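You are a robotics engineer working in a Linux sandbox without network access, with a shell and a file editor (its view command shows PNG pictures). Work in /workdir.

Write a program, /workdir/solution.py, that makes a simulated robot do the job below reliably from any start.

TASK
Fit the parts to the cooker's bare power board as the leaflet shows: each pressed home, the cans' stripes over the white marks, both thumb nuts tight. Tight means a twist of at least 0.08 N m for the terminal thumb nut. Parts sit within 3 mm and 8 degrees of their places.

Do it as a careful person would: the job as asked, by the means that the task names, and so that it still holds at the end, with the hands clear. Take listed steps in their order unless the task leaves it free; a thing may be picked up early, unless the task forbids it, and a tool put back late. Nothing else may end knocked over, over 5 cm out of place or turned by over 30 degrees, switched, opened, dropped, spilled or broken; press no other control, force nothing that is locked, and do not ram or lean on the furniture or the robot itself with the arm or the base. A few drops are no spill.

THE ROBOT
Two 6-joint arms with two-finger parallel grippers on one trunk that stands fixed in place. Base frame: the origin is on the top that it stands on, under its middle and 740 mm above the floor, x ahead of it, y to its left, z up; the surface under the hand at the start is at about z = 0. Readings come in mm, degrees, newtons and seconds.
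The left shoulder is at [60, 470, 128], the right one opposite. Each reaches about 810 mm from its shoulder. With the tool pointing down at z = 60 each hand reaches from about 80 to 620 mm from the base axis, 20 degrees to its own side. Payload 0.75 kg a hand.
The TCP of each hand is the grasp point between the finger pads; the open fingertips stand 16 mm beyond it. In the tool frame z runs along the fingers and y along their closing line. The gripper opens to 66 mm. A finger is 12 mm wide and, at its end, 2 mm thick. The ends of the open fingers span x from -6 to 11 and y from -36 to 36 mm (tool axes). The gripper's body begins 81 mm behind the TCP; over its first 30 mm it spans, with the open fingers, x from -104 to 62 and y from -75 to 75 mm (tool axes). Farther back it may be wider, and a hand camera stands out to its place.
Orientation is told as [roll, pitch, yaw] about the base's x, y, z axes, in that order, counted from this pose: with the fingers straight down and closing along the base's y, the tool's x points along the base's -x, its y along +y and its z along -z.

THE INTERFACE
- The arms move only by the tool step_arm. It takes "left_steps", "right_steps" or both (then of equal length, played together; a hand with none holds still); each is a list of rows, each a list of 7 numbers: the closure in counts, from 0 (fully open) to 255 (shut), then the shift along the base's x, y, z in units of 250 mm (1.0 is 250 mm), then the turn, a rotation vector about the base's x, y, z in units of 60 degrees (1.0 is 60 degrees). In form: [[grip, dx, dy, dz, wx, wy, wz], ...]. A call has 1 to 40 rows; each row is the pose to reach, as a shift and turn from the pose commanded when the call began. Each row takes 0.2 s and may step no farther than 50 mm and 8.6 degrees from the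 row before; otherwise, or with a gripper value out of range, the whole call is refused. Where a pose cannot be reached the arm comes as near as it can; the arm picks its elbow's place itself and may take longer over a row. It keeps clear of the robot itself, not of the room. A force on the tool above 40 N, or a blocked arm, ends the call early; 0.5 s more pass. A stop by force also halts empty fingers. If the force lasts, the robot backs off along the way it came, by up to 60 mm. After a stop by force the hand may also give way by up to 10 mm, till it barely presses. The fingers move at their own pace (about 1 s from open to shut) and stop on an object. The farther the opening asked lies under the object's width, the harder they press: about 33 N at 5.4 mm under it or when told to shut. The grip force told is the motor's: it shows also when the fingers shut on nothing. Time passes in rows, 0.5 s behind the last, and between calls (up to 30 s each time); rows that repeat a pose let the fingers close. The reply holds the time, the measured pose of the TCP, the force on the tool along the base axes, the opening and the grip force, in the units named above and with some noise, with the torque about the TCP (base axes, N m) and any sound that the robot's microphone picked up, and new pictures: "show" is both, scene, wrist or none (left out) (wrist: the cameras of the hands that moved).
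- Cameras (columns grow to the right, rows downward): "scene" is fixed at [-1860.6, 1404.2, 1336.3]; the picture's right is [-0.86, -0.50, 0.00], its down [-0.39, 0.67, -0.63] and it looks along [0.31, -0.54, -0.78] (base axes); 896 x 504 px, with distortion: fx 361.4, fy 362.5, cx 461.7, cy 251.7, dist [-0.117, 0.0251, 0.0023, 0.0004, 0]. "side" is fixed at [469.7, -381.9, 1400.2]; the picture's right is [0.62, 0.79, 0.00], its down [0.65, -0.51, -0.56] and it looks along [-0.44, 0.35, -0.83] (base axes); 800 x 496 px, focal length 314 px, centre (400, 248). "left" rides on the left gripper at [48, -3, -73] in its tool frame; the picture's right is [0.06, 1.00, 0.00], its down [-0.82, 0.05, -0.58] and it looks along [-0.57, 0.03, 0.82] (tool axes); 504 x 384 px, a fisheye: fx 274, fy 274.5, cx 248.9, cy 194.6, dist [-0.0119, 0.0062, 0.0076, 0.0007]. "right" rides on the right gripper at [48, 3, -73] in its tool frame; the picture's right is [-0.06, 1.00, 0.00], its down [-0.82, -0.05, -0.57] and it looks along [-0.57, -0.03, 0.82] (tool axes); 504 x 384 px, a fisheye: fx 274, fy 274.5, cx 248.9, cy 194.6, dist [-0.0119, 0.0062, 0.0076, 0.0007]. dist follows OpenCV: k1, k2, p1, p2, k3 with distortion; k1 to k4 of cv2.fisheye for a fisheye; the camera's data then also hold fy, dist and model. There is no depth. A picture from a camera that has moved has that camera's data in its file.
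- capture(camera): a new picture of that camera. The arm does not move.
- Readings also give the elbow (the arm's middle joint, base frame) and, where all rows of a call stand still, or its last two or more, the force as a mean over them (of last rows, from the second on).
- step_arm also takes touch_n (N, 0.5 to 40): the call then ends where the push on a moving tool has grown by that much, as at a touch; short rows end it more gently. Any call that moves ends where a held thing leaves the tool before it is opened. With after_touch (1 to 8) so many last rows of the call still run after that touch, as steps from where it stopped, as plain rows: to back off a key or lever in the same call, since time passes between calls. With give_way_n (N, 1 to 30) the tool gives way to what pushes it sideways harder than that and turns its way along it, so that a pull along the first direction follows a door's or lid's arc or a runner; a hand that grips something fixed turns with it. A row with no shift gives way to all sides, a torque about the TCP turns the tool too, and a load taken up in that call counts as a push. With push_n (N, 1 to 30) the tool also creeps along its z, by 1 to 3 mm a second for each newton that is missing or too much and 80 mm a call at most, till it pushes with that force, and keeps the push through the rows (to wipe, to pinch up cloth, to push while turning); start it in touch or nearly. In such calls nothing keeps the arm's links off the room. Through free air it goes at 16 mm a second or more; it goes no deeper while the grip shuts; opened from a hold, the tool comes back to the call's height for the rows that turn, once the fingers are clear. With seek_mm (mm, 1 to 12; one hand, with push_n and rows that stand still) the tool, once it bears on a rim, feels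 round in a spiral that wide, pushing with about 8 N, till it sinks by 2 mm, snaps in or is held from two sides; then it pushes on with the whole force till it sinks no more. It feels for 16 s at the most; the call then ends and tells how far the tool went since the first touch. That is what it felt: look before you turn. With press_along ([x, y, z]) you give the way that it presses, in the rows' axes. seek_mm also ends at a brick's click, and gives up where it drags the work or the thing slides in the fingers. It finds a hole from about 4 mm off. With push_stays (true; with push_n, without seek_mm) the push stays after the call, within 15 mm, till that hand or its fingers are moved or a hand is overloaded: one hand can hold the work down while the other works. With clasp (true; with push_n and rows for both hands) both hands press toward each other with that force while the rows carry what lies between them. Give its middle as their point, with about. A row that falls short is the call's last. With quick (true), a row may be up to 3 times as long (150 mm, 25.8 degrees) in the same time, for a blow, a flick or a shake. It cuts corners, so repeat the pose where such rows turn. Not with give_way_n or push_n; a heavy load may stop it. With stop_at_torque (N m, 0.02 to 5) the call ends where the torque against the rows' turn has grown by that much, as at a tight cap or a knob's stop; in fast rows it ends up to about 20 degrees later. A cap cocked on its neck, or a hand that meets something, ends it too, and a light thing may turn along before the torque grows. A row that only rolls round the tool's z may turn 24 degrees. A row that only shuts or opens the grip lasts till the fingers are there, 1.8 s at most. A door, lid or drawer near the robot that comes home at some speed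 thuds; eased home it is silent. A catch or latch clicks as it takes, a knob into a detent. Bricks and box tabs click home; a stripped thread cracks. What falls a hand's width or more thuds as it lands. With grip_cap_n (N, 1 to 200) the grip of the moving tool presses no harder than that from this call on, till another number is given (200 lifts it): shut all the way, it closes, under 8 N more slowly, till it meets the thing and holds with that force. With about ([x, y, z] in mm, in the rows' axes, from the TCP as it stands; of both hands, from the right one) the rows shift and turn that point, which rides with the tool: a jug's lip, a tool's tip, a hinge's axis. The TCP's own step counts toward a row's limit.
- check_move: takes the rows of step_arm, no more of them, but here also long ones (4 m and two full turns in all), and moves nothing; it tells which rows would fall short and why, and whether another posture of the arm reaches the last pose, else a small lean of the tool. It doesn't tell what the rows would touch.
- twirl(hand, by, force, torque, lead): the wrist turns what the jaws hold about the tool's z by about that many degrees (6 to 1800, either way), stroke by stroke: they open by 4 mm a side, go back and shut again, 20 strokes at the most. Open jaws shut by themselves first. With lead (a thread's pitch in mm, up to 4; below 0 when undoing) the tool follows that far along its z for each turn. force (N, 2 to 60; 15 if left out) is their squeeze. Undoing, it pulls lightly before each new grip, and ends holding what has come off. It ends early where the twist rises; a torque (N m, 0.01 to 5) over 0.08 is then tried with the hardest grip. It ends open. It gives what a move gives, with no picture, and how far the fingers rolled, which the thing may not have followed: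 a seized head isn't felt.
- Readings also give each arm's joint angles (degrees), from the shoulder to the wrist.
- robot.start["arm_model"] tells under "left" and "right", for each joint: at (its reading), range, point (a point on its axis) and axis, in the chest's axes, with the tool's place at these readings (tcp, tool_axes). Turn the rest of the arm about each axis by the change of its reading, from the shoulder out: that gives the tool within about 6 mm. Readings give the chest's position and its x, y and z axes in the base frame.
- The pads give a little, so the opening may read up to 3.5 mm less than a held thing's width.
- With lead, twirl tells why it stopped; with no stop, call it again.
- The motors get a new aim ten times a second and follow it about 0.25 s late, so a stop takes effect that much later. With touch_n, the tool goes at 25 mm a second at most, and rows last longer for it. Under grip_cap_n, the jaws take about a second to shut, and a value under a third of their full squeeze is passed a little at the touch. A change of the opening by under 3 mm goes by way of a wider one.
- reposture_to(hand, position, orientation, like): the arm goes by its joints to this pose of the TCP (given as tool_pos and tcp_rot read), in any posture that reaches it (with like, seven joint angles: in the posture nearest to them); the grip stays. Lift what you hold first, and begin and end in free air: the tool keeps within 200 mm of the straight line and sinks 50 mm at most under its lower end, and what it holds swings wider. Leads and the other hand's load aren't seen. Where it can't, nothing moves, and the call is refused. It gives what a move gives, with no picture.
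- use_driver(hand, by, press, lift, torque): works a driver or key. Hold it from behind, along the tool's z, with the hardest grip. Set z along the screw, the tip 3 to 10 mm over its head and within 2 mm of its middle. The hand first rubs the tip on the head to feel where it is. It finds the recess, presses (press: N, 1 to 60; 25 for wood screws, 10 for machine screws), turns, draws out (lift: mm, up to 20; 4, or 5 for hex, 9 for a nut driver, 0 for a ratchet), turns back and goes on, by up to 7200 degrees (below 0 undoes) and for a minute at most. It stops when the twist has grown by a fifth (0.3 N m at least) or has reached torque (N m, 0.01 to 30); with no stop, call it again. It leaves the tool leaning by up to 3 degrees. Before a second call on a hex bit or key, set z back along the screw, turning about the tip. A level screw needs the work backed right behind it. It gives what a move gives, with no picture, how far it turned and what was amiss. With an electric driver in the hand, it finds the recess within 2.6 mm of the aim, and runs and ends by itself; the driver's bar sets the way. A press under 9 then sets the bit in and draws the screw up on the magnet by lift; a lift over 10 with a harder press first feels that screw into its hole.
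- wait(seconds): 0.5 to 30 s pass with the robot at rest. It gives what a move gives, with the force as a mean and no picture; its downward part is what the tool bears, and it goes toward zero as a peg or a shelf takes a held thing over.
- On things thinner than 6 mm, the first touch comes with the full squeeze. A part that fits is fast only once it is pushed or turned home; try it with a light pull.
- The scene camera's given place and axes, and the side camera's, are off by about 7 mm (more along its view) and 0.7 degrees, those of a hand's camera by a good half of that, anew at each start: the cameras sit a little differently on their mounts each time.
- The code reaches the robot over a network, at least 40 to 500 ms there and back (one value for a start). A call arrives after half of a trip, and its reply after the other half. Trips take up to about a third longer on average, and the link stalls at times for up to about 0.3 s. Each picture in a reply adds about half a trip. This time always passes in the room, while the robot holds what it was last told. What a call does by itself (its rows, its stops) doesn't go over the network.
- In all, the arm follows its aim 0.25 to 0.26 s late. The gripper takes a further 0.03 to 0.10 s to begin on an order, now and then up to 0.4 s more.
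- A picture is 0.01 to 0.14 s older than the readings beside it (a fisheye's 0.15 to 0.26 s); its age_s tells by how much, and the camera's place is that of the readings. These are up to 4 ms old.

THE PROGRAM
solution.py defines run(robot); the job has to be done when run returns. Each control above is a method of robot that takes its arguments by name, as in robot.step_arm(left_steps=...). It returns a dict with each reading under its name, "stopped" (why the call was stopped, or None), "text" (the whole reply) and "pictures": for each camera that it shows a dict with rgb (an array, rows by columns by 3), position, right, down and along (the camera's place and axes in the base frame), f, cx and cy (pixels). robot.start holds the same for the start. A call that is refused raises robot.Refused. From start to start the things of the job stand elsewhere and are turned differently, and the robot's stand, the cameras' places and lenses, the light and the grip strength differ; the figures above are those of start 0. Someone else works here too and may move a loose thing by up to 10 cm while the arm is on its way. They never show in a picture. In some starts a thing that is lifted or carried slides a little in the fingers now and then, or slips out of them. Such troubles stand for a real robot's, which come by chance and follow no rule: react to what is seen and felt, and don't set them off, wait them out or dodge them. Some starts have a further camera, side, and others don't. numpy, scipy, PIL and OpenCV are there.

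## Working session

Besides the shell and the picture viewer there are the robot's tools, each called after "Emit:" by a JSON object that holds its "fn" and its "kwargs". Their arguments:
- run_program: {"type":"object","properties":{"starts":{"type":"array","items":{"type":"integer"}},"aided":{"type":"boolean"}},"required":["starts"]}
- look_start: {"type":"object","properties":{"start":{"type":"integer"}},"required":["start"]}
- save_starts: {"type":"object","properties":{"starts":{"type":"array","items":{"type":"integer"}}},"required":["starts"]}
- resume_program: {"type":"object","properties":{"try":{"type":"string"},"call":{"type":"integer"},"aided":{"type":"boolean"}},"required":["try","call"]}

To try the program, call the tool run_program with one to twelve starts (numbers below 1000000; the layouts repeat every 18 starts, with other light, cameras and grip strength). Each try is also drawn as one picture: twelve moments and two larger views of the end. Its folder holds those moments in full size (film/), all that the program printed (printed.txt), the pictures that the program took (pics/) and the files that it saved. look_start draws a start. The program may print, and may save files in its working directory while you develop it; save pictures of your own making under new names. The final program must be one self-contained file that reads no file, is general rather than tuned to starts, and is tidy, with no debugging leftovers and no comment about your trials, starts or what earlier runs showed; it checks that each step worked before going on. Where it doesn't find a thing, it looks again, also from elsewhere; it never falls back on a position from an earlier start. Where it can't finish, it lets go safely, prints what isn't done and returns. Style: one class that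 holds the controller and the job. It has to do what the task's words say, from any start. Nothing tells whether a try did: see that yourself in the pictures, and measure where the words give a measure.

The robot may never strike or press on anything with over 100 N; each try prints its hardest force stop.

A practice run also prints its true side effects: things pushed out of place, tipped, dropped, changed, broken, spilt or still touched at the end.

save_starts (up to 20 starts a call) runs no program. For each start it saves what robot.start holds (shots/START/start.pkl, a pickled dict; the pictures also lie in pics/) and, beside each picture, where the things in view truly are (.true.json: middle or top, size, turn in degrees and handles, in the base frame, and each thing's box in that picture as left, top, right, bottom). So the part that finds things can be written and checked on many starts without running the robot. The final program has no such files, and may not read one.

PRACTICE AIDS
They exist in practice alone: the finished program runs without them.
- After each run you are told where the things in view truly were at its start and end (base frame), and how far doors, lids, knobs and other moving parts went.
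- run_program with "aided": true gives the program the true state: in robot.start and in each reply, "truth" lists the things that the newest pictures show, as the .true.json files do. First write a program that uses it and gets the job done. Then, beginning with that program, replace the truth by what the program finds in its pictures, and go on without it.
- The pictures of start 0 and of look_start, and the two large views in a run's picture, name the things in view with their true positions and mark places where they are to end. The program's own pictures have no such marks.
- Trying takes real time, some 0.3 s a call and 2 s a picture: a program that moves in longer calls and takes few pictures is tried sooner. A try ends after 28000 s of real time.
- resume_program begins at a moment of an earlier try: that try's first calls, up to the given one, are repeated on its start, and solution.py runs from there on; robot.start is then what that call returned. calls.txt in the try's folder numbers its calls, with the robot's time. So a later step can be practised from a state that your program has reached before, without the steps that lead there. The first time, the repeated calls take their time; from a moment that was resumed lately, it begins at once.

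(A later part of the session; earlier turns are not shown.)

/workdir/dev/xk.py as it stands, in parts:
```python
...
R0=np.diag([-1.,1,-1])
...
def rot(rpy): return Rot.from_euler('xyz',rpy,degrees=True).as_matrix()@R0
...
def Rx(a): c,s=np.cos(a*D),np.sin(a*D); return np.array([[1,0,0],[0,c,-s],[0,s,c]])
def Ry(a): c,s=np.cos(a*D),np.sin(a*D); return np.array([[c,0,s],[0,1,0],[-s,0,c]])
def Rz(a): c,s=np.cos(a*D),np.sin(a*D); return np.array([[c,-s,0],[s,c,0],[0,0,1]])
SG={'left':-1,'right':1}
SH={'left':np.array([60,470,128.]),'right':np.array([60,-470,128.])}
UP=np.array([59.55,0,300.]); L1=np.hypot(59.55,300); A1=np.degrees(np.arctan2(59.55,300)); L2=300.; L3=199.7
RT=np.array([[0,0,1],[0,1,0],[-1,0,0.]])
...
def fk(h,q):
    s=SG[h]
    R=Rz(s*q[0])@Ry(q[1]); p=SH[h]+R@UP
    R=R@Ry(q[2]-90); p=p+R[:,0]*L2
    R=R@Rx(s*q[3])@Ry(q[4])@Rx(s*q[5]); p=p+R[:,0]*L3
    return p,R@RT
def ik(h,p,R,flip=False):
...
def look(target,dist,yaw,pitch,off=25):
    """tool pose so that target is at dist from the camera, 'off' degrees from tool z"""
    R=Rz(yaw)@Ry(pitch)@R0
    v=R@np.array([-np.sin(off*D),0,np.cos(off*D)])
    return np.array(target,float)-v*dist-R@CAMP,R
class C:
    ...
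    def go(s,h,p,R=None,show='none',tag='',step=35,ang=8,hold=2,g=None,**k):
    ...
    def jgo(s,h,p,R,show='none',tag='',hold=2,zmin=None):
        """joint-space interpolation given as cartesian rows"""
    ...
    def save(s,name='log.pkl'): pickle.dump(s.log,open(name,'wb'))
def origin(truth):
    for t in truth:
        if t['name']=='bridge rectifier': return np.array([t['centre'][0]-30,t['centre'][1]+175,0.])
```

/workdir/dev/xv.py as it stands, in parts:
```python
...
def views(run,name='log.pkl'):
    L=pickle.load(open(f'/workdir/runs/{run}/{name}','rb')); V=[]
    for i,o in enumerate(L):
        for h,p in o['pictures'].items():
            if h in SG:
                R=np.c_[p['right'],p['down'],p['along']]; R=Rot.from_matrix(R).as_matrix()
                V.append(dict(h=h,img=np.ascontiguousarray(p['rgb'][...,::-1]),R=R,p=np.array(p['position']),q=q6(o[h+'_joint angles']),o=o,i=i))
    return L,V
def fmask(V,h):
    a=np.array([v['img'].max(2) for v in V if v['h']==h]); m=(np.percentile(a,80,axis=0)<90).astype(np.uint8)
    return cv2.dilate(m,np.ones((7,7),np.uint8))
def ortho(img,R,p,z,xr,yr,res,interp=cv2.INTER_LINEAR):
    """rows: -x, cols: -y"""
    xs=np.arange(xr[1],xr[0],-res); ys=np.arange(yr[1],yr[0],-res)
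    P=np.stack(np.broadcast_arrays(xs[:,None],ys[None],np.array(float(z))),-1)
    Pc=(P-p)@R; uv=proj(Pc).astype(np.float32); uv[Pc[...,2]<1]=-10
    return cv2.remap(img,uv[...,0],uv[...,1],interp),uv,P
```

```bash
cd /workdir/dev; cat > fitk.py <<'EOF'
import os; os.environ['OPENBLAS_NUM_THREADS']='1'
from xv import *
from scipy.optimize import least_squares
np.set_printoptions(suppress=True,linewidth=200,precision=2)
run='003_start9'
L,V=views(run); S=pickle.load(open(f'/workdir/runs/{run}/sfm.pkl','rb'))
cnt=np.bincount(S['ci'][S['e']<0.6],minlength=len(V))
def chain(h,q):
    s=SG[h]; P=[];A=[]
    R=Rz(s*q[0]); p=SH[h]; P.append(p);A.append(s*R[:,2]); P.append(p);A.append(R[:,1])
    R=R@Ry(q[1]); p=p+R@UP; P.append(p);A.append(R[:,1])
    R=R@Ry(q[2]-90); p=p+R[:,0]*L2; P.append(p);A.append(s*R[:,0])
    R=R@Rx(s*q[3]); P.append(p);A.append(R[:,1])
    R=R@Ry(q[4]); P.append(p);A.append(s*R[:,0])
    R=R@Rx(s*q[5]); return np.array(P),np.array(A),p+R[:,0]*L3,R@RT
def grav(h,q):
    P,A,p,R=chain(h,q)
    ms=[(1,.79,P[1]+(P[2]-P[1])*.7),(2,.74,P[2]+(P[3]-P[2])*.62),(4,.12,P[3]+R[:,2]*47),(5,.85,P[3]+R[:,2]*105-R[:,0]*18)]
    return np.array([sum(A[j]@np.cross(c-P[j],[0,0,-9.81e-3*m]) for k,m,c in ms if k>=j) for j in range(6)])
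idx=[i for i in range(2,len(V)) if cnt[i]>60]
for i in idx:
    v=V[i]; v['g']=grav(v['h'],v['q']); v['dq']=ik(v['h'],*v['o']['cmd'])-v['q']
    p,R=fk(v['h'],v['q']); v['cp']=R.T@(v['p']-p); v['cR']=R.T@v['R']
cam={h:(np.mean([V[i]['cp'] for i in idx if V[i]['h']==h],0),Rot.from_matrix([V[i]['cR'] for i in idx if V[i]['h']==h]).mean().as_matrix()) for h in SG}
print(cam, np.std([V[i]['cp'] for i in idx if V[i]['h']=='left'],0))
N=24
def res(x):
    G=Rot.from_rotvec(x[:3],degrees=True).as_matrix(); out=[]
    for i in idx:
        v=V[i]; h=v['h']; y=x[7+(h=='right')*N:][:N]
        q=v['q']+y[:6]+y[12:18]*v['g']+y[18:24]*np.tanh(v['dq']/.1)
        p,R=fk(h,q); pc=p+R@(cam[h][0]+y[6:9]); Rc=R@Rot.from_rotvec(y[9:12],degrees=True).as_matrix()@cam[h][1]
        ps=G@S['p'][i]*(1+x[6]/100)+x[3:6]; Rs=G@S['R'][i]
        a=Rs.T@[0,0,25-ps[2]]
        out.append(np.r_[ps+Rs@a-pc-Rc@a,Rot.from_matrix(Rs@Rc.T).as_rotvec(degrees=True)*3])
    return np.array(out)
for name,use in(('off',12),('grav',18),('back',24)):
    pw=np.r_[np.ones(7)*1e-3,np.tile(np.r_[np.ones(use)*.03,np.ones(N-use)*1e3],2)]
    o=least_squares(lambda x:np.r_[res(x).ravel(),x*pw],np.zeros(7+2*N),loss='soft_l1',f_scale=.5,max_nfev=12,x_scale=1/np.maximum(pw,1))
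    r=res(o.x); print(name,r.std(0)/[1,1,1,3,3,3],np.median(abs(r),0)/[1,1,1,3,3,3]); print(o.x[:7]); print(o.x[7:].reshape(-1,6))
for k,i in enumerate(idx): print(i,r[k]/[1,1,1,3,3,3],V[i]['dq'],V[i]['g'])
x=o.x; G=Rot.from_rotvec(x[:3],degrees=True).as_matrix()
S['p']=S['p']@G.T*(1+x[6]/100)+x[3:6]; S['X']=S['X']@G.T*(1+x[6]/100)+x[3:6]; S['R']=G@S['R']; S['cnt']=cnt
pickle.dump(S,open(f'/workdir/runs/{run}/sfm2.pkl','wb'))
EOF
time python3 fitk.py
```

```text
{'left': (array([ 48.68,  -3.32, -73.18]), array([[ 0.06, -0.82, -0.57],
       [ 1.  ,  0.05,  0.03],
       [ 0.  , -0.58,  0.82]])), 'right': (array([ 48.09,   2.33, -71.5 ]), array([[-0.06, -0.82, -0.57],
       [ 1.  , -0.05, -0.04],
       [-0.  , -0.58,  0.82]]))} [1.29 1.41 0.51]
off [0.25 0.25 0.32 0.07 0.06 0.05] [0.14 0.18 0.2  0.05 0.04 0.03]
[ 0.18  0.77 -0.46 -8.06  7.13  9.75  1.38]
[[ -0.65  -0.09  -0.07   1.01   2.49  -1.84]
 [  4.47   2.37  -2.31   0.11  -0.01  -0.42]
 [  0.     0.    -0.     0.    -0.     0.  ]
 [  0.    -0.     0.     0.     0.    -0.  ]
 [  0.37  -0.31   0.27  -0.21   0.38   0.78]
 [ -0.4    0.95 -10.11   0.24   0.09  -0.04]
 [  0.     0.    -0.    -0.    -0.     0.  ]
 [ -0.    -0.    -0.     0.     0.    -0.  ]]
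grav [0.28 0.26 0.33 0.08 0.07 0.06] [0.2  0.15 0.24 0.06 0.05 0.03]
[ 0.21  0.76 -0.45 -8.31  7.09  7.62  1.37]
[[-0.61 -0.06 -0.52  1.    2.35 -1.78]
 [ 4.33  2.36 -1.27  0.12 -0.03 -0.41]
 [ 0.    0.    0.14  0.23 -0.16  0.21]
 [ 0.   -0.   -0.    0.    0.    0.  ]
 [ 0.39 -0.26  0.13 -0.19  0.2   0.78]
 [-0.46  0.96 -8.83  0.24  0.09 -0.04]
 [ 0.   -0.    0.07  0.07 -0.07  0.11]
 [-0.   -0.   -0.   -0.    0.    0.  ]]
back [0.28 0.28 0.33 0.08 0.07 0.06] [0.18 0.15 0.19 0.06 0.04 0.04]
[ 0.2   0.76 -0.44 -8.33  7.02  7.72  1.38]
[[-0.61 -0.04 -0.5   1.    2.36 -1.77]
 [ 4.39  2.32 -1.3   0.16 -0.05 -0.41]
 [ 0.   -0.    0.13  0.22 -0.16  0.21]
 [ 0.03 -0.01 -0.01  0.03  0.03  0.03]
 [ 0.4  -0.28  0.18 -0.21  0.19  0.78]
 [-0.47  0.99 -9.04  0.24  0.1  -0.05]
 [ 0.   -0.    0.06  0.05 -0.12  0.07]
 [-0.01 -0.01 -0.01 -0.01  0.01  0.01]]
4 [-0.26 -0.06  0.27  0.03 -0.06  0.02] [-0.34  1.54 -1.52  0.36  0.73 -0.03] [0.   6.51 4.11 0.21 0.08 0.  ]
5 [-0.16 -0.03 -0.07 -0.08  0.02  0.03] [ 0.55 -0.12  1.03 -0.68 -2.67  0.46] [ 0.    7.15  4.13 -0.26  0.03  0.  ]
6 [ 0.02  0.37  0.2  -0.08  0.02 -0.04] [-0.33  1.2  -1.08  0.93  0.63 -0.42] [ 0.    7.67  4.15 -0.29 -0.01  0.  ]
7 [ 0.08  0.41 -0.4   0.14 -0.07  0.04] [ 0.47  0.06  0.84 -1.03 -1.92  0.8 ] [ 0.    7.78  3.91  0.25 -0.18  0.  ]
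8 [ 0.22  0.59 -0.41  0.04  0.02 -0.01] [ 0.08 -0.03 -1.39 -0.02  0.52  0.25] [ 0.    8.03  4.16 -0.02 -0.03 -0.  ]
9 [-0.45  0.43  0.07 -0.08 -0.03 -0.02] [ 0.53 -1.65  0.46 -1.57 -1.37  1.34] [ 0.    7.42  4.37 -0.1   0.36  0.  ]
11 [ 0.15  0.46 -0.89  0.22  0.03  0.07] [ 0.56 -2.09  1.26 -1.   -2.55  0.93] [ 0.    6.61  4.01  0.16 -0.13  0.01]
14 [-0.43  0.06 -0.11  0.05  0.09 -0.07] [ 0.02  1.29 -1.22 -0.11  0.51 -0.48] [ 0.    8.73  4.06 -0.14 -0.14  0.  ]
15 [-0.    0.11 -0.01 -0.07  0.1  -0.02] [-0.12 -0.87 -0.73 -0.14  0.43 -0.16] [ 0.    7.8   3.95 -0.25 -0.2  -0.  ]
16 [-0.2   0.08 -0.19  0.    0.04  0.13] [ 0.71 -1.03  1.06 -0.99 -1.68  0.58] [ 0.    4.86  4.13 -0.02 -0.03  0.  ]
18 [ 0.01 -0.15  0.3   0.03  0.06 -0.08] [ 0.51 -0.19  0.83 -0.96 -1.81  0.39] [ 0.    8.61  4.06  0.15 -0.13  0.  ]
20 [ 0.03 -0.36  0.29 -0.12  0.05 -0.07] [-0.1  -0.78  1.4   0.21 -2.47 -0.54] [ 0.    8.93  4.05 -0.23 -0.15  0.  ]
21 [ 0.51  0.25 -0.46  0.04 -0.03  0.02] [ 0.6  -1.88  0.54 -1.25 -0.63  0.48] [ 0.    8.59  4.06  0.03 -0.14  0.01]
22 [-0.42  0.14  0.19 -0.02 -0.03 -0.08] [-0.23  0.93 -1.25  0.68 -0.04  0.09] [ 0.    8.99  4.05  0.26 -0.12 -0.  ]
23 [ 0.32 -0.4  -0.01 -0.07 -0.06  0.06] [ 0.35 -1.17 -1.09 -0.51  0.79 -0.15] [ 0.    8.95  4.23  0.05  0.06 -0.  ]
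24 [ 0.3   0.14  0.53  0.   -0.02  0.02] [ 0.68 -1.96  0.48 -1.36 -1.25  0.56] [ 0.    7.88  4.2  -0.08  0.05  0.01]
25 [ 0.15  0.38 -0.17 -0.02 -0.04 -0.1 ] [ 0.55 -0.65  1.64 -1.08 -2.32  0.09] [ 0.    9.97  4.32 -0.19  0.12  0.  ]
26 [ 0.51  0.06  0.14 -0.15  0.03 -0.05] [-0.1  -0.93 -1.81  0.04  1.02  0.31] [ 0.    9.32  4.06 -0.14 -0.12 -0.  ]
27 [-0.81  0.83 -0.36  0.17  0.18  0.01] [ 0.03 -1.55 -0.39 -0.44  0.1  -0.12] [ 0.    9.22  4.22  0.04  0.02 -0.  ]
28 [-0.1   0.09 -0.69 -0.08 -0.01  0.02] [ 0.34 -2.77  1.66 -0.79 -2.74  0.34] [ 0.    8.78  4.07 -0.07 -0.05  0.01]
29 [ 0.13  0.26  0.62 -0.   -0.09 -0.08] [ 0.24 -1.65 -0.26 -1.   -0.54  1.13] [0.   8.53 4.45 0.02 0.31 0.  ]
30 [ 0.04 -0.06 -0.14  0.01 -0.07  0.02] [-0.02  1.67 -2.9   0.05  1.48  0.21] [ 0.   10.12  4.23  0.37  0.04  0.  ]
31 [-0.22  0.07  0.08  0.05  0.04  0.06] [ 0.01 -0.69 -0.69 -0.25  0.06 -0.23] [ 0.    7.3   4.12  0.03  0.02 -0.  ]
32 [-0.14  0.73  0.12  0.02  0.05 -0.01] [ 0.25 -0.13  0.53 -1.16 -1.31 -0.09] [ 0.    9.5   4.33 -0.1   0.13  0.  ]
33 [-0.44  0.26 -0.85  0.17  0.01 -0.01] [-0.03  1.69 -2.77  0.31  1.26  0.11] [ 0.    9.86  4.13  0.45 -0.07  0.  ]
34 [-0.04 -0.22 -0.25 -0.08  0.04 -0.07] [-0.14 -0.7  -0.86  0.13  0.28 -0.47] [ 0.    7.25  3.96 -0.01 -0.03 -0.  ]
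35 [ 0.23  0.09 -0.33  0.06 -0.06  0.05] [ 0.06  1.46 -1.72 -0.46  0.35  0.51] [0.   8.27 4.23 0.39 0.12 0.  ]
36 [ 0.4   0.28 -0.16 -0.09  0.02  0.08] [ 0.2  -0.95  1.95 -0.52 -2.92 -0.07] [ 0.    9.45  4.17 -0.3  -0.03  0.  ]
37 [-0.08  0.13 -0.37  0.1  -0.01 -0.03] [ 0.15 -0.94 -1.48 -0.14  0.81  0.39] [ 0.    8.88  4.2   0.24  0.07 -0.  ]
38 [-0.02 -0.24  0.1   0.02  0.03  0.1 ] [ 0.   -0.86 -0.58  0.1   0.73 -0.42] [ 0.    6.9   4.06  0.04  0.01 -0.  ]
40 [ 0.43 -0.06 -0.18 -0.15  0.04  0.02] [-0.22  1.24 -1.23  0.69  0.39 -0.38] [ 0.    8.26  4.11 -0.28 -0.03  0.  ]
41 [-0.14 -0.48  0.51 -0.09 -0.1   0.01] [-0.32  1.51 -2.65  0.73  0.98 -0.15] [ 0.    9.73  4.01  0.42 -0.14  0.  ]
43 [ 0.11 -0.21  0.15 -0.09 -0.02 -0.06] [-0.03  1.86 -3.45 -0.09  1.92  0.45] [ 0.   10.01  4.17 -0.04 -0.03  0.  ]
44 [ 0.28 -0.04  0.28 -0.1  -0.12 -0.03] [ 0.26 -1.17 -1.84 -0.54  1.    0.25] [ 0.    9.91  4.4   0.24  0.2  -0.  ]
45 [ 0.63  0.16  0.16  0.   -0.12  0.08] [ 0.19 -2.38  1.61 -1.02 -2.75  0.66] [ 0.    7.67  3.96  0.18 -0.06  0.01]
47 [ 0.33 -0.15  0.01  0.12 -0.08  0.  ] [ 0.9   0.12  1.45 -0.8  -2.64  0.71] [ 0.    4.77  3.98 -0.14 -0.01  0.  ]
50 [-0.23  0.23  0.86  0.08 -0.06 -0.01] [ 0.43 -0.14  1.67 -0.8  -2.62  0.98] [ 0.    6.83  3.97  0.04 -0.02  0.  ]
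51 [-0.39  0.18 -0.06 -0.03  0.01 -0.07] [-0.47  0.05 -0.02  0.89 -0.46  0.21] [ 0.    8.86  4.08  0.33 -0.12 -0.  ]
52 [ 0.08  0.58  0.28  0.13 -0.03  0.  ] [ 0.82 -0.66  0.71 -0.69 -0.93  1.16] [ 0.    3.67  4.17 -0.01  0.12  0.  ]
54 [-0.04 -0.02 -0.1   0.1   0.05  0.  ] [-0.06 -0.46 -0.33  0.17 -0.33 -0.11] [ 0.    4.31  4.1   0.13  0.05 -0.  ]
55 [ 0.1   0.33  0.27 -0.   -0.04 -0.06] [-0.64  0.04 -0.07  0.81 -0.59  0.01] [ 0.    8.04  3.97  0.39 -0.19 -0.  ]
56 [-0.01 -0.12 -0.41 -0.04 -0.13 -0.  ] [-0.18 -1.68  0.51  1.12 -0.58  0.06] [ 0.    7.07  4.08  0.17 -0.12 -0.  ]
59 [ 0.01  0.05  0.03 -0.09 -0.08 -0.07] [ 0.21  0.22  0.   -1.39 -1.12  0.66] [ 0.    7.15  3.86  0.14 -0.13  0.  ]
61 [ 0.37 -0.14 -0.39  0.01  0.07 -0.  ] [-0.36  1.06 -0.6   0.14 -0.01 -0.35] [ 0.    6.29  4.02 -0.13 -0.09  0.  ]
64 [-0.36  0.1  -0.45  0.04  0.06  0.1 ] [ 0.18  0.72 -0.76 -0.75  0.17  0.32] [ 0.    8.15  4.15 -0.02 -0.04  0.  ]
65 [-0.1  -0.14  0.27 -0.12  0.12  0.21] [-0.02 -0.25  0.34 -0.47 -0.75  0.4 ] [0.   4.54 3.91 0.01 0.02 0.  ]
66 [-0.3   0.25 -0.54 -0.07 -0.05 -0.05] [ 0.75 -0.08  0.76 -1.08 -1.34  0.33] [ 0.    8.15  4.02  0.1  -0.17  0.  ]
67 [ 0.38  0.15 -0.16  0.09  0.06 -0.01] [-0.19 -2.7   1.91  0.3  -2.81 -0.4 ] [ 0.    7.57  3.93 -0.27 -0.21  0.01]
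68 [-0.28 -0.02  0.18  0.01 -0.18  0.05] [ 0.02 -0.06 -0.56 -0.06  0.29  0.4 ] [ 0.    7.9   4.24  0.34  0.12 -0.  ]
69 [-0.12  0.12 -0.27  0.07  0.03 -0.02] [-0.01 -0.68  1.41 -0.09 -2.72  0.14] [ 0.    8.2   4.07 -0.14 -0.08  0.  ]
70 [ 0.28  0.21  0.41  0.01  0.05 -0.08] [ 0.13 -0.82 -0.21 -0.26 -0.06  0.32] [ 0.    6.56  4.1   0.19  0.11 -0.  ]
71 [ 0.72 -0.3   0.08  0.02 -0.01  0.02] [ 0.1   1.1  -1.79 -0.11  0.94  0.22] [ 0.    8.65  4.13 -0.08 -0.07  0.  ]
72 [-0.26 -0.29 -0.07 -0.   -0.01  0.02] [ 0.45 -1.27 -0.17 -0.71 -0.4   0.39] [ 0.    8.1   4.26  0.06  0.14 -0.  ]
73 [-0.02 -0.19 -0.42  0.06  0.11 -0.02] [ 0.24 -2.26  1.81 -0.01 -2.44 -0.13] [ 0.    6.49  3.87 -0.4  -0.16  0.01]
74 [-0.08  0.05 -0.06  0.08  0.06 -0.02] [ 0.54  0.08 -0.06 -1.01 -1.35  1.04] [ 0.    8.53  4.28 -0.19  0.12  0.  ]
75 [ 0.16 -0.33  0.16  0.09 -0.03 -0.03] [ 0.49 -1.81  0.47 -1.35 -1.01  1.24] [ 0.    8.1   4.33 -0.07  0.3   0.  ]
76 [-0.13 -0.2   0.25 -0.12 -0.08  0.06] [ 0.55 -0.38  0.93 -1.27 -1.8   0.46] [ 0.    8.76  4.15  0.02 -0.04  0.  ]
77 [ 0.08 -0.14 -0.16  0.03 -0.03 -0.02] [-0.54 -1.19 -0.17  0.77 -0.13 -0.2 ] [ 0.    7.54  3.97  0.16 -0.02 -0.  ]
78 [ 0.08 -0.76 -0.04  0.04 -0.01  0.06] [ 0.06  1.07 -1.18  0.5   0.58 -0.36] [ 0.    7.86  4.13 -0.1  -0.02  0.  ]
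79 [-0.03 -0.25  0.67  0.09  0.02  0.07] [-0.01 -0.9   1.37 -0.65 -2.39 -0.22] [ 0.    8.75  4.18 -0.3  -0.03  0.01]
81 [-0.41  0.11 -0.09 -0.04 -0.11 -0.03] [-0.26 -0.   -0.27  0.96 -0.22  0.16] [ 0.    9.    4.02  0.3  -0.18  0.  ]
82 [-0.3  -0.13 -0.12 -0.05  0.04  0.04] [ 0.12 -1.15  2.08 -0.31 -3.3   0.03] [ 0.    9.65  4.09 -0.25 -0.12  0.01]
83 [ 0.16  0.    0.1  -0.02 -0.02 -0.04] [ 0.62 -2.56  1.48 -1.09 -1.37  0.99] [ 0.    8.34  4.06  0.06 -0.13  0.01]
84 [ 0.02  0.   -0.21  0.01 -0.08  0.15] [ 0.13 -1.26 -0.48 -0.48  0.14  0.8 ] [ 0.    8.34  4.11  0.04  0.07 -0.  ]
85 [ 0.08 -0.15  0.13  0.04 -0.08 -0.07] [-0.21  0.84 -1.87  0.76  0.75 -0.03] [ 0.    9.88  4.11  0.24 -0.09 -0.  ]
86 [ 0.2   0.09 -0.06 -0.03  0.03  0.06] [ 0.53 -2.    0.74 -0.87 -0.62  0.17] [ 0.    8.44  3.9   0.02 -0.19  0.  ]
87 [-0.23 -0.08  0.3  -0.01 -0.03 -0.01] [ 0.38 -0.3   0.92 -1.24 -2.25  0.96] [ 0.    8.81  4.08  0.04 -0.07  0.01]
89 [-0.25 -0.25 -0.03 -0.01  0.04 -0.07] [ 0.29 -1.28 -0.19 -0.6   0.25  0.83] [ 0.    7.36  4.32  0.23  0.27 -0.  ]
90 [0.01 0.08 0.33 0.09 0.03 0.03] [-0.07  1.26 -2.2   0.06  1.25 -0.21] [ 0.    9.55  4.11 -0.05 -0.07  0.  ]
91 [ 0.38 -0.   -0.16  0.07  0.01  0.04] [ 0.11 -1.33  0.84 -0.77 -1.14  0.27] [0.   7.17 4.18 0.02 0.05 0.  ]
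real	0m20.887s
user	0m20.269s
sys	0m0.245s
```

```bash
cd /workdir/dev; cat > mos.py <<'EOF'
import os; os.environ['OPENBLAS_NUM_THREADS']='1'
from xv import *
np.set_printoptions(suppress=True,linewidth=200,precision=3)
run='003_start9'
L,V=views(run); S=pickle.load(open(f'/workdir/runs/{run}/sfm2.pkl','rb')); O=origin(L[0]['truth']); print(O)
for h in SG:
    A=[];b=[];RR=[];R2=[]
    for v in V:
        if v['h']==h:
            R=rot(v['o'][h+'_tcp_rot']); A.append(np.c_[v['R'],np.eye(3)]); b.append(v['p']-v['o'][h+'_tool_pos']); RR.append(R.T@v['R']); R2.append(fk(h,v['q'])[1].T@v['R'])
    A=np.vstack(A); b=np.hstack(b); x=np.linalg.lstsq(A,b)[0]; m=Rot.from_matrix(RR).mean(); print(h,m.as_matrix()@x[:3],x[3:],(A@x-b).std(),m.as_matrix(),(Rot.from_matrix(RR)*m.inv()).as_rotvec(degrees=True).std(0),(Rot.from_matrix(R2)*m.inv()).as_rotvec(degrees=True).std(0))
    A=[];b=[]
    for v in V:
        if v['h']==h:
            p,R=fk(h,v['q']); A.append(np.c_[R,np.eye(3)]); b.append(v['o'][h+'_tool_pos']-p)
    A=np.vstack(A); b=np.hstack(b); x=np.linalg.lstsq(A,b)[0]; print('fk',x,(A@x-b).std())
n=np.bincount(S['pi'][S['e']<.5],minlength=len(S['X'])); X=S['X'][n>=5]-O
h,e=np.histogram(X[:,2],np.arange(-5,50,1.)); print(list(zip(e.tolist(),h.tolist())))
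for z in (e[np.argmax(h*(e[:-1]>28))]+.5,e[np.argmax(h*(e[:-1]<20)*(e[:-1]>10))]+.5):
    m=abs(X[:,2]-z)<2
    for _ in range(5):
        A=np.c_[X[:,:2],np.ones(len(X))]; c=np.linalg.lstsq(A[m],X[m,2])[0]; m=abs(A@c-X[:,2])<.7
    print(z,c,m.sum())
EOF
python3 mos.py
```

```text
[308. -15.   0.]
left [ 47.744  -2.862 -72.939] [-1.997  0.63   0.335] 0.14612298878558386 [[ 0.06  -0.817 -0.574]
 [ 0.998  0.049  0.034]
 [-0.    -0.575  0.818]] [0.035 0.026 0.032] [0.043 0.039 0.047]
fk [-0.072 -0.066 -0.3   -0.085  0.017 -0.297] 0.24888051761428426
right [ 48.645   2.878 -72.339] [ 1.874 -0.016 -0.969] 0.15014634873751787 [[-0.06  -0.817 -0.574]
 [ 0.998 -0.049 -0.034]
 [-0.    -0.575  0.818]] [0.03  0.033 0.028] [0.037 0.043 0.046]
fk [-0.113 -0.053  0.12   0.02  -0.001  0.19 ] 0.2223835308347339
[(-5.0, 0), (-4.0, 0), (-3.0, 10), (-2.0, 15), (-1.0, 1), (0.0, 0), (1.0, 0), (2.0, 1), (3.0, 0), (4.0, 0), (5.0, 0), (6.0, 1), (7.0, 0), (8.0, 2), (9.0, 6), (10.0, 95), (11.0, 50), (12.0, 21), (13.0, 6), (14.0, 3), (15.0, 8), (16.0, 14), (17.0, 8), (18.0, 6), (19.0, 8), (20.0, 10), (21.0, 9), (22.0, 4), (23.0, 2), (24.0, 5), (25.0, 0), (26.0, 4), (27.0, 2), (28.0, 1), (29.0, 0), (30.0, 5), (31.0, 0), (32.0, 1), (33.0, 1), (34.0, 2), (35.0, 0), (36.0, 4), (37.0, 1), (38.0, 1), (39.0, 4), (40.0, 320), (41.0, 48), (42.0, 2), (43.0, 3), (44.0, 2), (45.0, 1), (46.0, 2), (47.0, 1), (48.0, 0)]
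40.5 [ 0.002  0.    40.826] 362
11.5 [ 0.003  0.001 10.735] 144
```

```bash
cd /workdir/dev; cat >> mos.py <<'EOF'
M={h:fmask(V,h) for h in SG}
def mosaic(z,xr,yr,res):
    ims=[];ws=[]
    for i,v in enumerate(V):
        if S['cnt'][i]<60: continue
        im,uv,P=ortho(v['img'],S['R'][i],S['p'][i]-O,z,xr,yr,res,cv2.INTER_CUBIC)
        m=cv2.remap(1-M[v['h']],uv[...,0],uv[...,1],cv2.INTER_NEAREST)
        d=np.linalg.norm(P-(S['p'][i]-O),axis=-1); w=m*((S['p'][i][2]-z)/d*150/d)**8
        ims=im*w[...,None]+(0 if len(ims)==0 else ims); ws=w+(0 if len(ws)==0 else ws)
    return (ims/(ws[...,None]+1e-30)).astype(np.uint8)
cv2.imwrite('/tmp/pcb.png',mosaic(40.8,(-85,95),(-125,125),0.14))
cv2.imwrite('/tmp/foam.png',mosaic(19.8,(-160,160),(-320,320),0.35))
EOF
python3 mos.py >/dev/null
```

```text
(no output)
```

View /tmp/pcb.png

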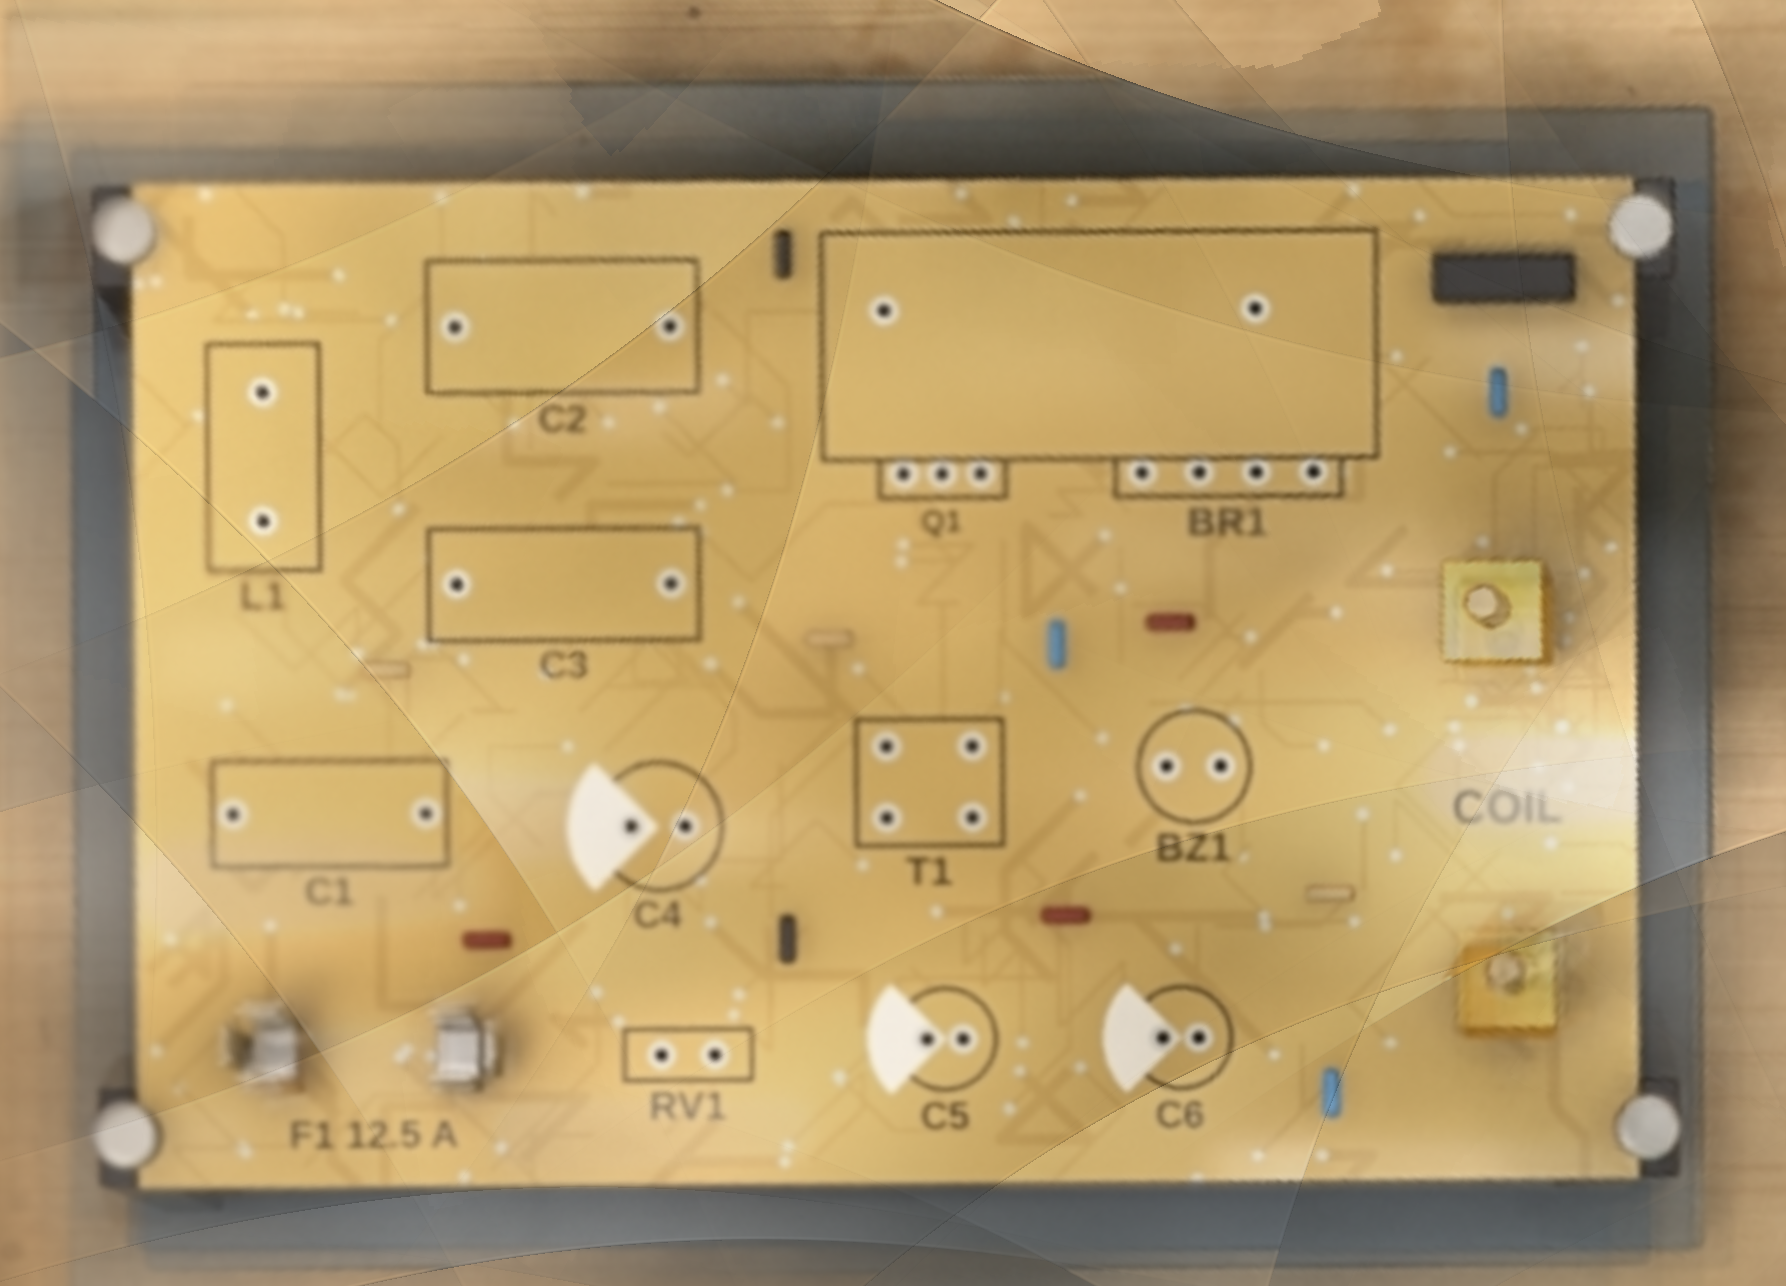

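View /tmp/foam.png

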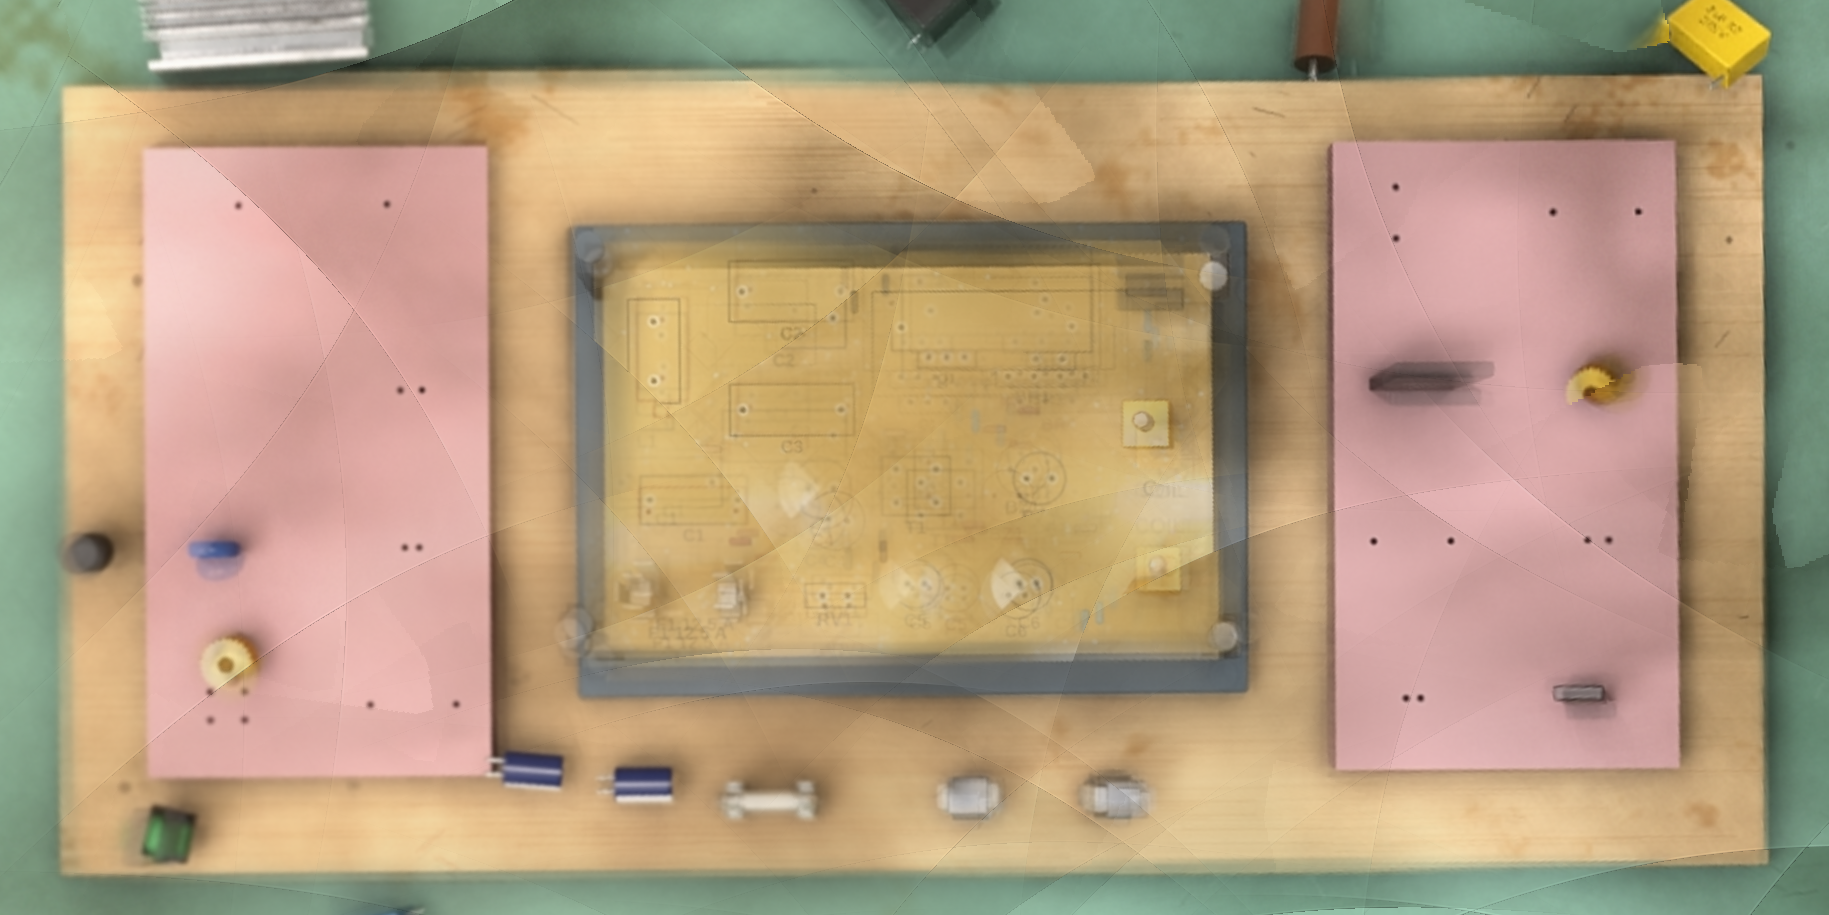

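```bash
cd /workdir/dev; python3 - <<'EOF'
import cv2,numpy as np
np.set_printoptions(suppress=True,linewidth=200,precision=2)
im=cv2.imread('/tmp/pcb.png').astype(float)[...,2]
H=dict(L1=[(262,392),(263,521)],C2=[(455,327),(670,326)],C3=[(457,584),(671,583)],C1=[(233,814),(426,813)],C4=[(631,826),(685,826)],RV=[(661,1055),(715,1055)],C5=[(927,1039),(963,1039)],C6=[(1163,1037),(1198,1037)],T1=[(886,746),(972,746),(887,818),(972,817)],BZ=[(1166,766),(1220,766)],Q1=[(903,474),(942,473),(981,473)],BR=[(1142,472),(1199,472),(1256,472),(1313,471)],HS=[(884,310),(1255,308)])
out={}
for k,v in H.items():
    o=[]
    for x,y in v:
        p=im[y-8:y+9,x-8:x+9]; w=np.maximum(170-p,0); yy,xx=np.mgrid[-8:9,-8:9]; o.append((x+(w*xx).sum()/w.sum(),y+(w*yy).sum()/w.sum()))
    out[k]=np.array(o)
a=np.radians(-0.31); R=np.array([[np.cos(a),np.sin(a)],[-np.sin(a),np.cos(a)]])
for k,v in out.items():
    q=(v-[886,682])@R.T/7.143*[1,-1]; print(k,q.mean(0),(q-q.mean(0)).ravel())
for n,p in dict(hs=[(822,232),(1379,457)],q1=[(880,498),(1006,497)],br=[(1116,496),(1342,495)],post=[(1494,610),(1508,985)],fuse=[(270,1048),(460,1048)],scr=[(123,230),(1641,225),(1648,1126),(126,1135)]).items(): print(n,((np.array(p)-[886,682])@R.T/7.143*[1,-1]).ravel())
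EOF
cd /workdir; cat > solution.py <<'EOF'
import sys; sys.path.insert(0,'/workdir/dev')
from xk import *
def run(robot):
    c=C(robot); T=robot.start['truth']; O=origin(T); rng=np.random.default_rng(1)
    park={'left':([300,380,250],Rz(-20)@R0),'right':([300,-380,250],Rz(20)@R0)}
    for h in park: c.jgo(h,*park[h])
    if O[0]==308: names=['power transistor','bridge rectifier','spring clip','disc varistor','terminal thumb nut']; tg=[('fuse',O+[-115,50,25]),('post',O+[-40,-85,56]),('fclip',O+[-46,74,48])]
    elif O[1]==35: names=['finned heat sink','small transformer','blue can capacitor','blue box capacitor','round buzzer','black box capacitor'];tg=[]
    else: names=['finned heat sink','ring choke','brown can capacitor','yellow box capacitor','small transformer','round buzzer','black box capacitor'];tg=[]
    for n in names:
        t=[t for t in T if t['name']==n]
        if t: tg.append((n,np.array(t[-1]['centre'])))
    for h in park:
        for n,t in tg:
            if (t[1]>0)!=(h=='left'): continue
            az=np.degrees(np.arctan2(t[1]-SH[h][1],t[0]-60)); az=round(az/45)*45
            first=True
            for k,dy in enumerate((-135,-90,-45,0,45,90,135)):
                p,R=look(t,135,az+dy,(-25,15)[k%2],off=22)
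                q=ik(h,p,R)
                if q is None or q[4]<15: continue
                if first: c.jgo(h,p+[0,0,50],R); first=False
                c.jgo(h,p,R,'wrist',tag=n,zmin=50,hold=3)
            c.go(h,c.cmd[h][0]+[0,0,60])
        if h=='right' and O[0]==308:
            for p in ([520,-230,190],[540,-130,190],[500,-230,110]):
                c.jgo(h,np.array(p)+[20,60,0],Ry(-35)@R0,'wrist',tag='leaf')
        c.jgo(h,*park[h])
        if O[0]!=308:
          for g in (60,120,160,200,230,255):
            c.go(h,c.cmd[h][0],g=g,hold=4,show='wrist',tag='grip')
    c.save()
EOF
```

```text
L1 [-87.11  32.04] [-0.01  9.02  0.01 -9.02]
C2 [-45.1   50.04] [-15.06   0.01  15.06  -0.01]
C3 [-45.06  14.02] [-14.98   0.01  14.98  -0.01]
C1 [-78.08 -18.  ] [-13.5    0.01  13.5   -0.01]
C4 [-32.06 -19.96] [-3.77  0.01  3.77 -0.01]
RV [-28.02 -52.01] [-3.74  0.    3.74 -0.  ]
C5 [  7.97 -49.98] [-2.51 -0.01  2.51  0.01]
C6 [ 40.95 -49.96] [-2.5 -0.   2.5  0. ]
T1 [  5.95 -13.97] [-6.    5.    6.01  5.   -6.   -5.    5.99 -5.  ]
BZ [ 42.94 -11.92] [-3.78  0.    3.78 -0.  ]
Q1 [ 7.94 29.17] [-5.4   0.    0.01 -0.01  5.4   0.01]
BR [47.95 29.18] [-12.02  -0.01  -3.98   0.01   3.99  -0.01  12.     0.01]
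HS [25.93 52.08] [-25.99  -0.02  25.99   0.02]
hs [-8.62 63.05 69.19 31.13]
q1 [-0.7  25.76 16.94 25.81]
br [32.34 25.86 63.98 25.83]
post [ 85.17   9.62  86.85 -42.89]
fuse [-86.51 -50.77 -59.92 -50.92]
scr [-106.47   63.86  106.04   63.41  106.34  -62.74 -106.74  -62.84]
```

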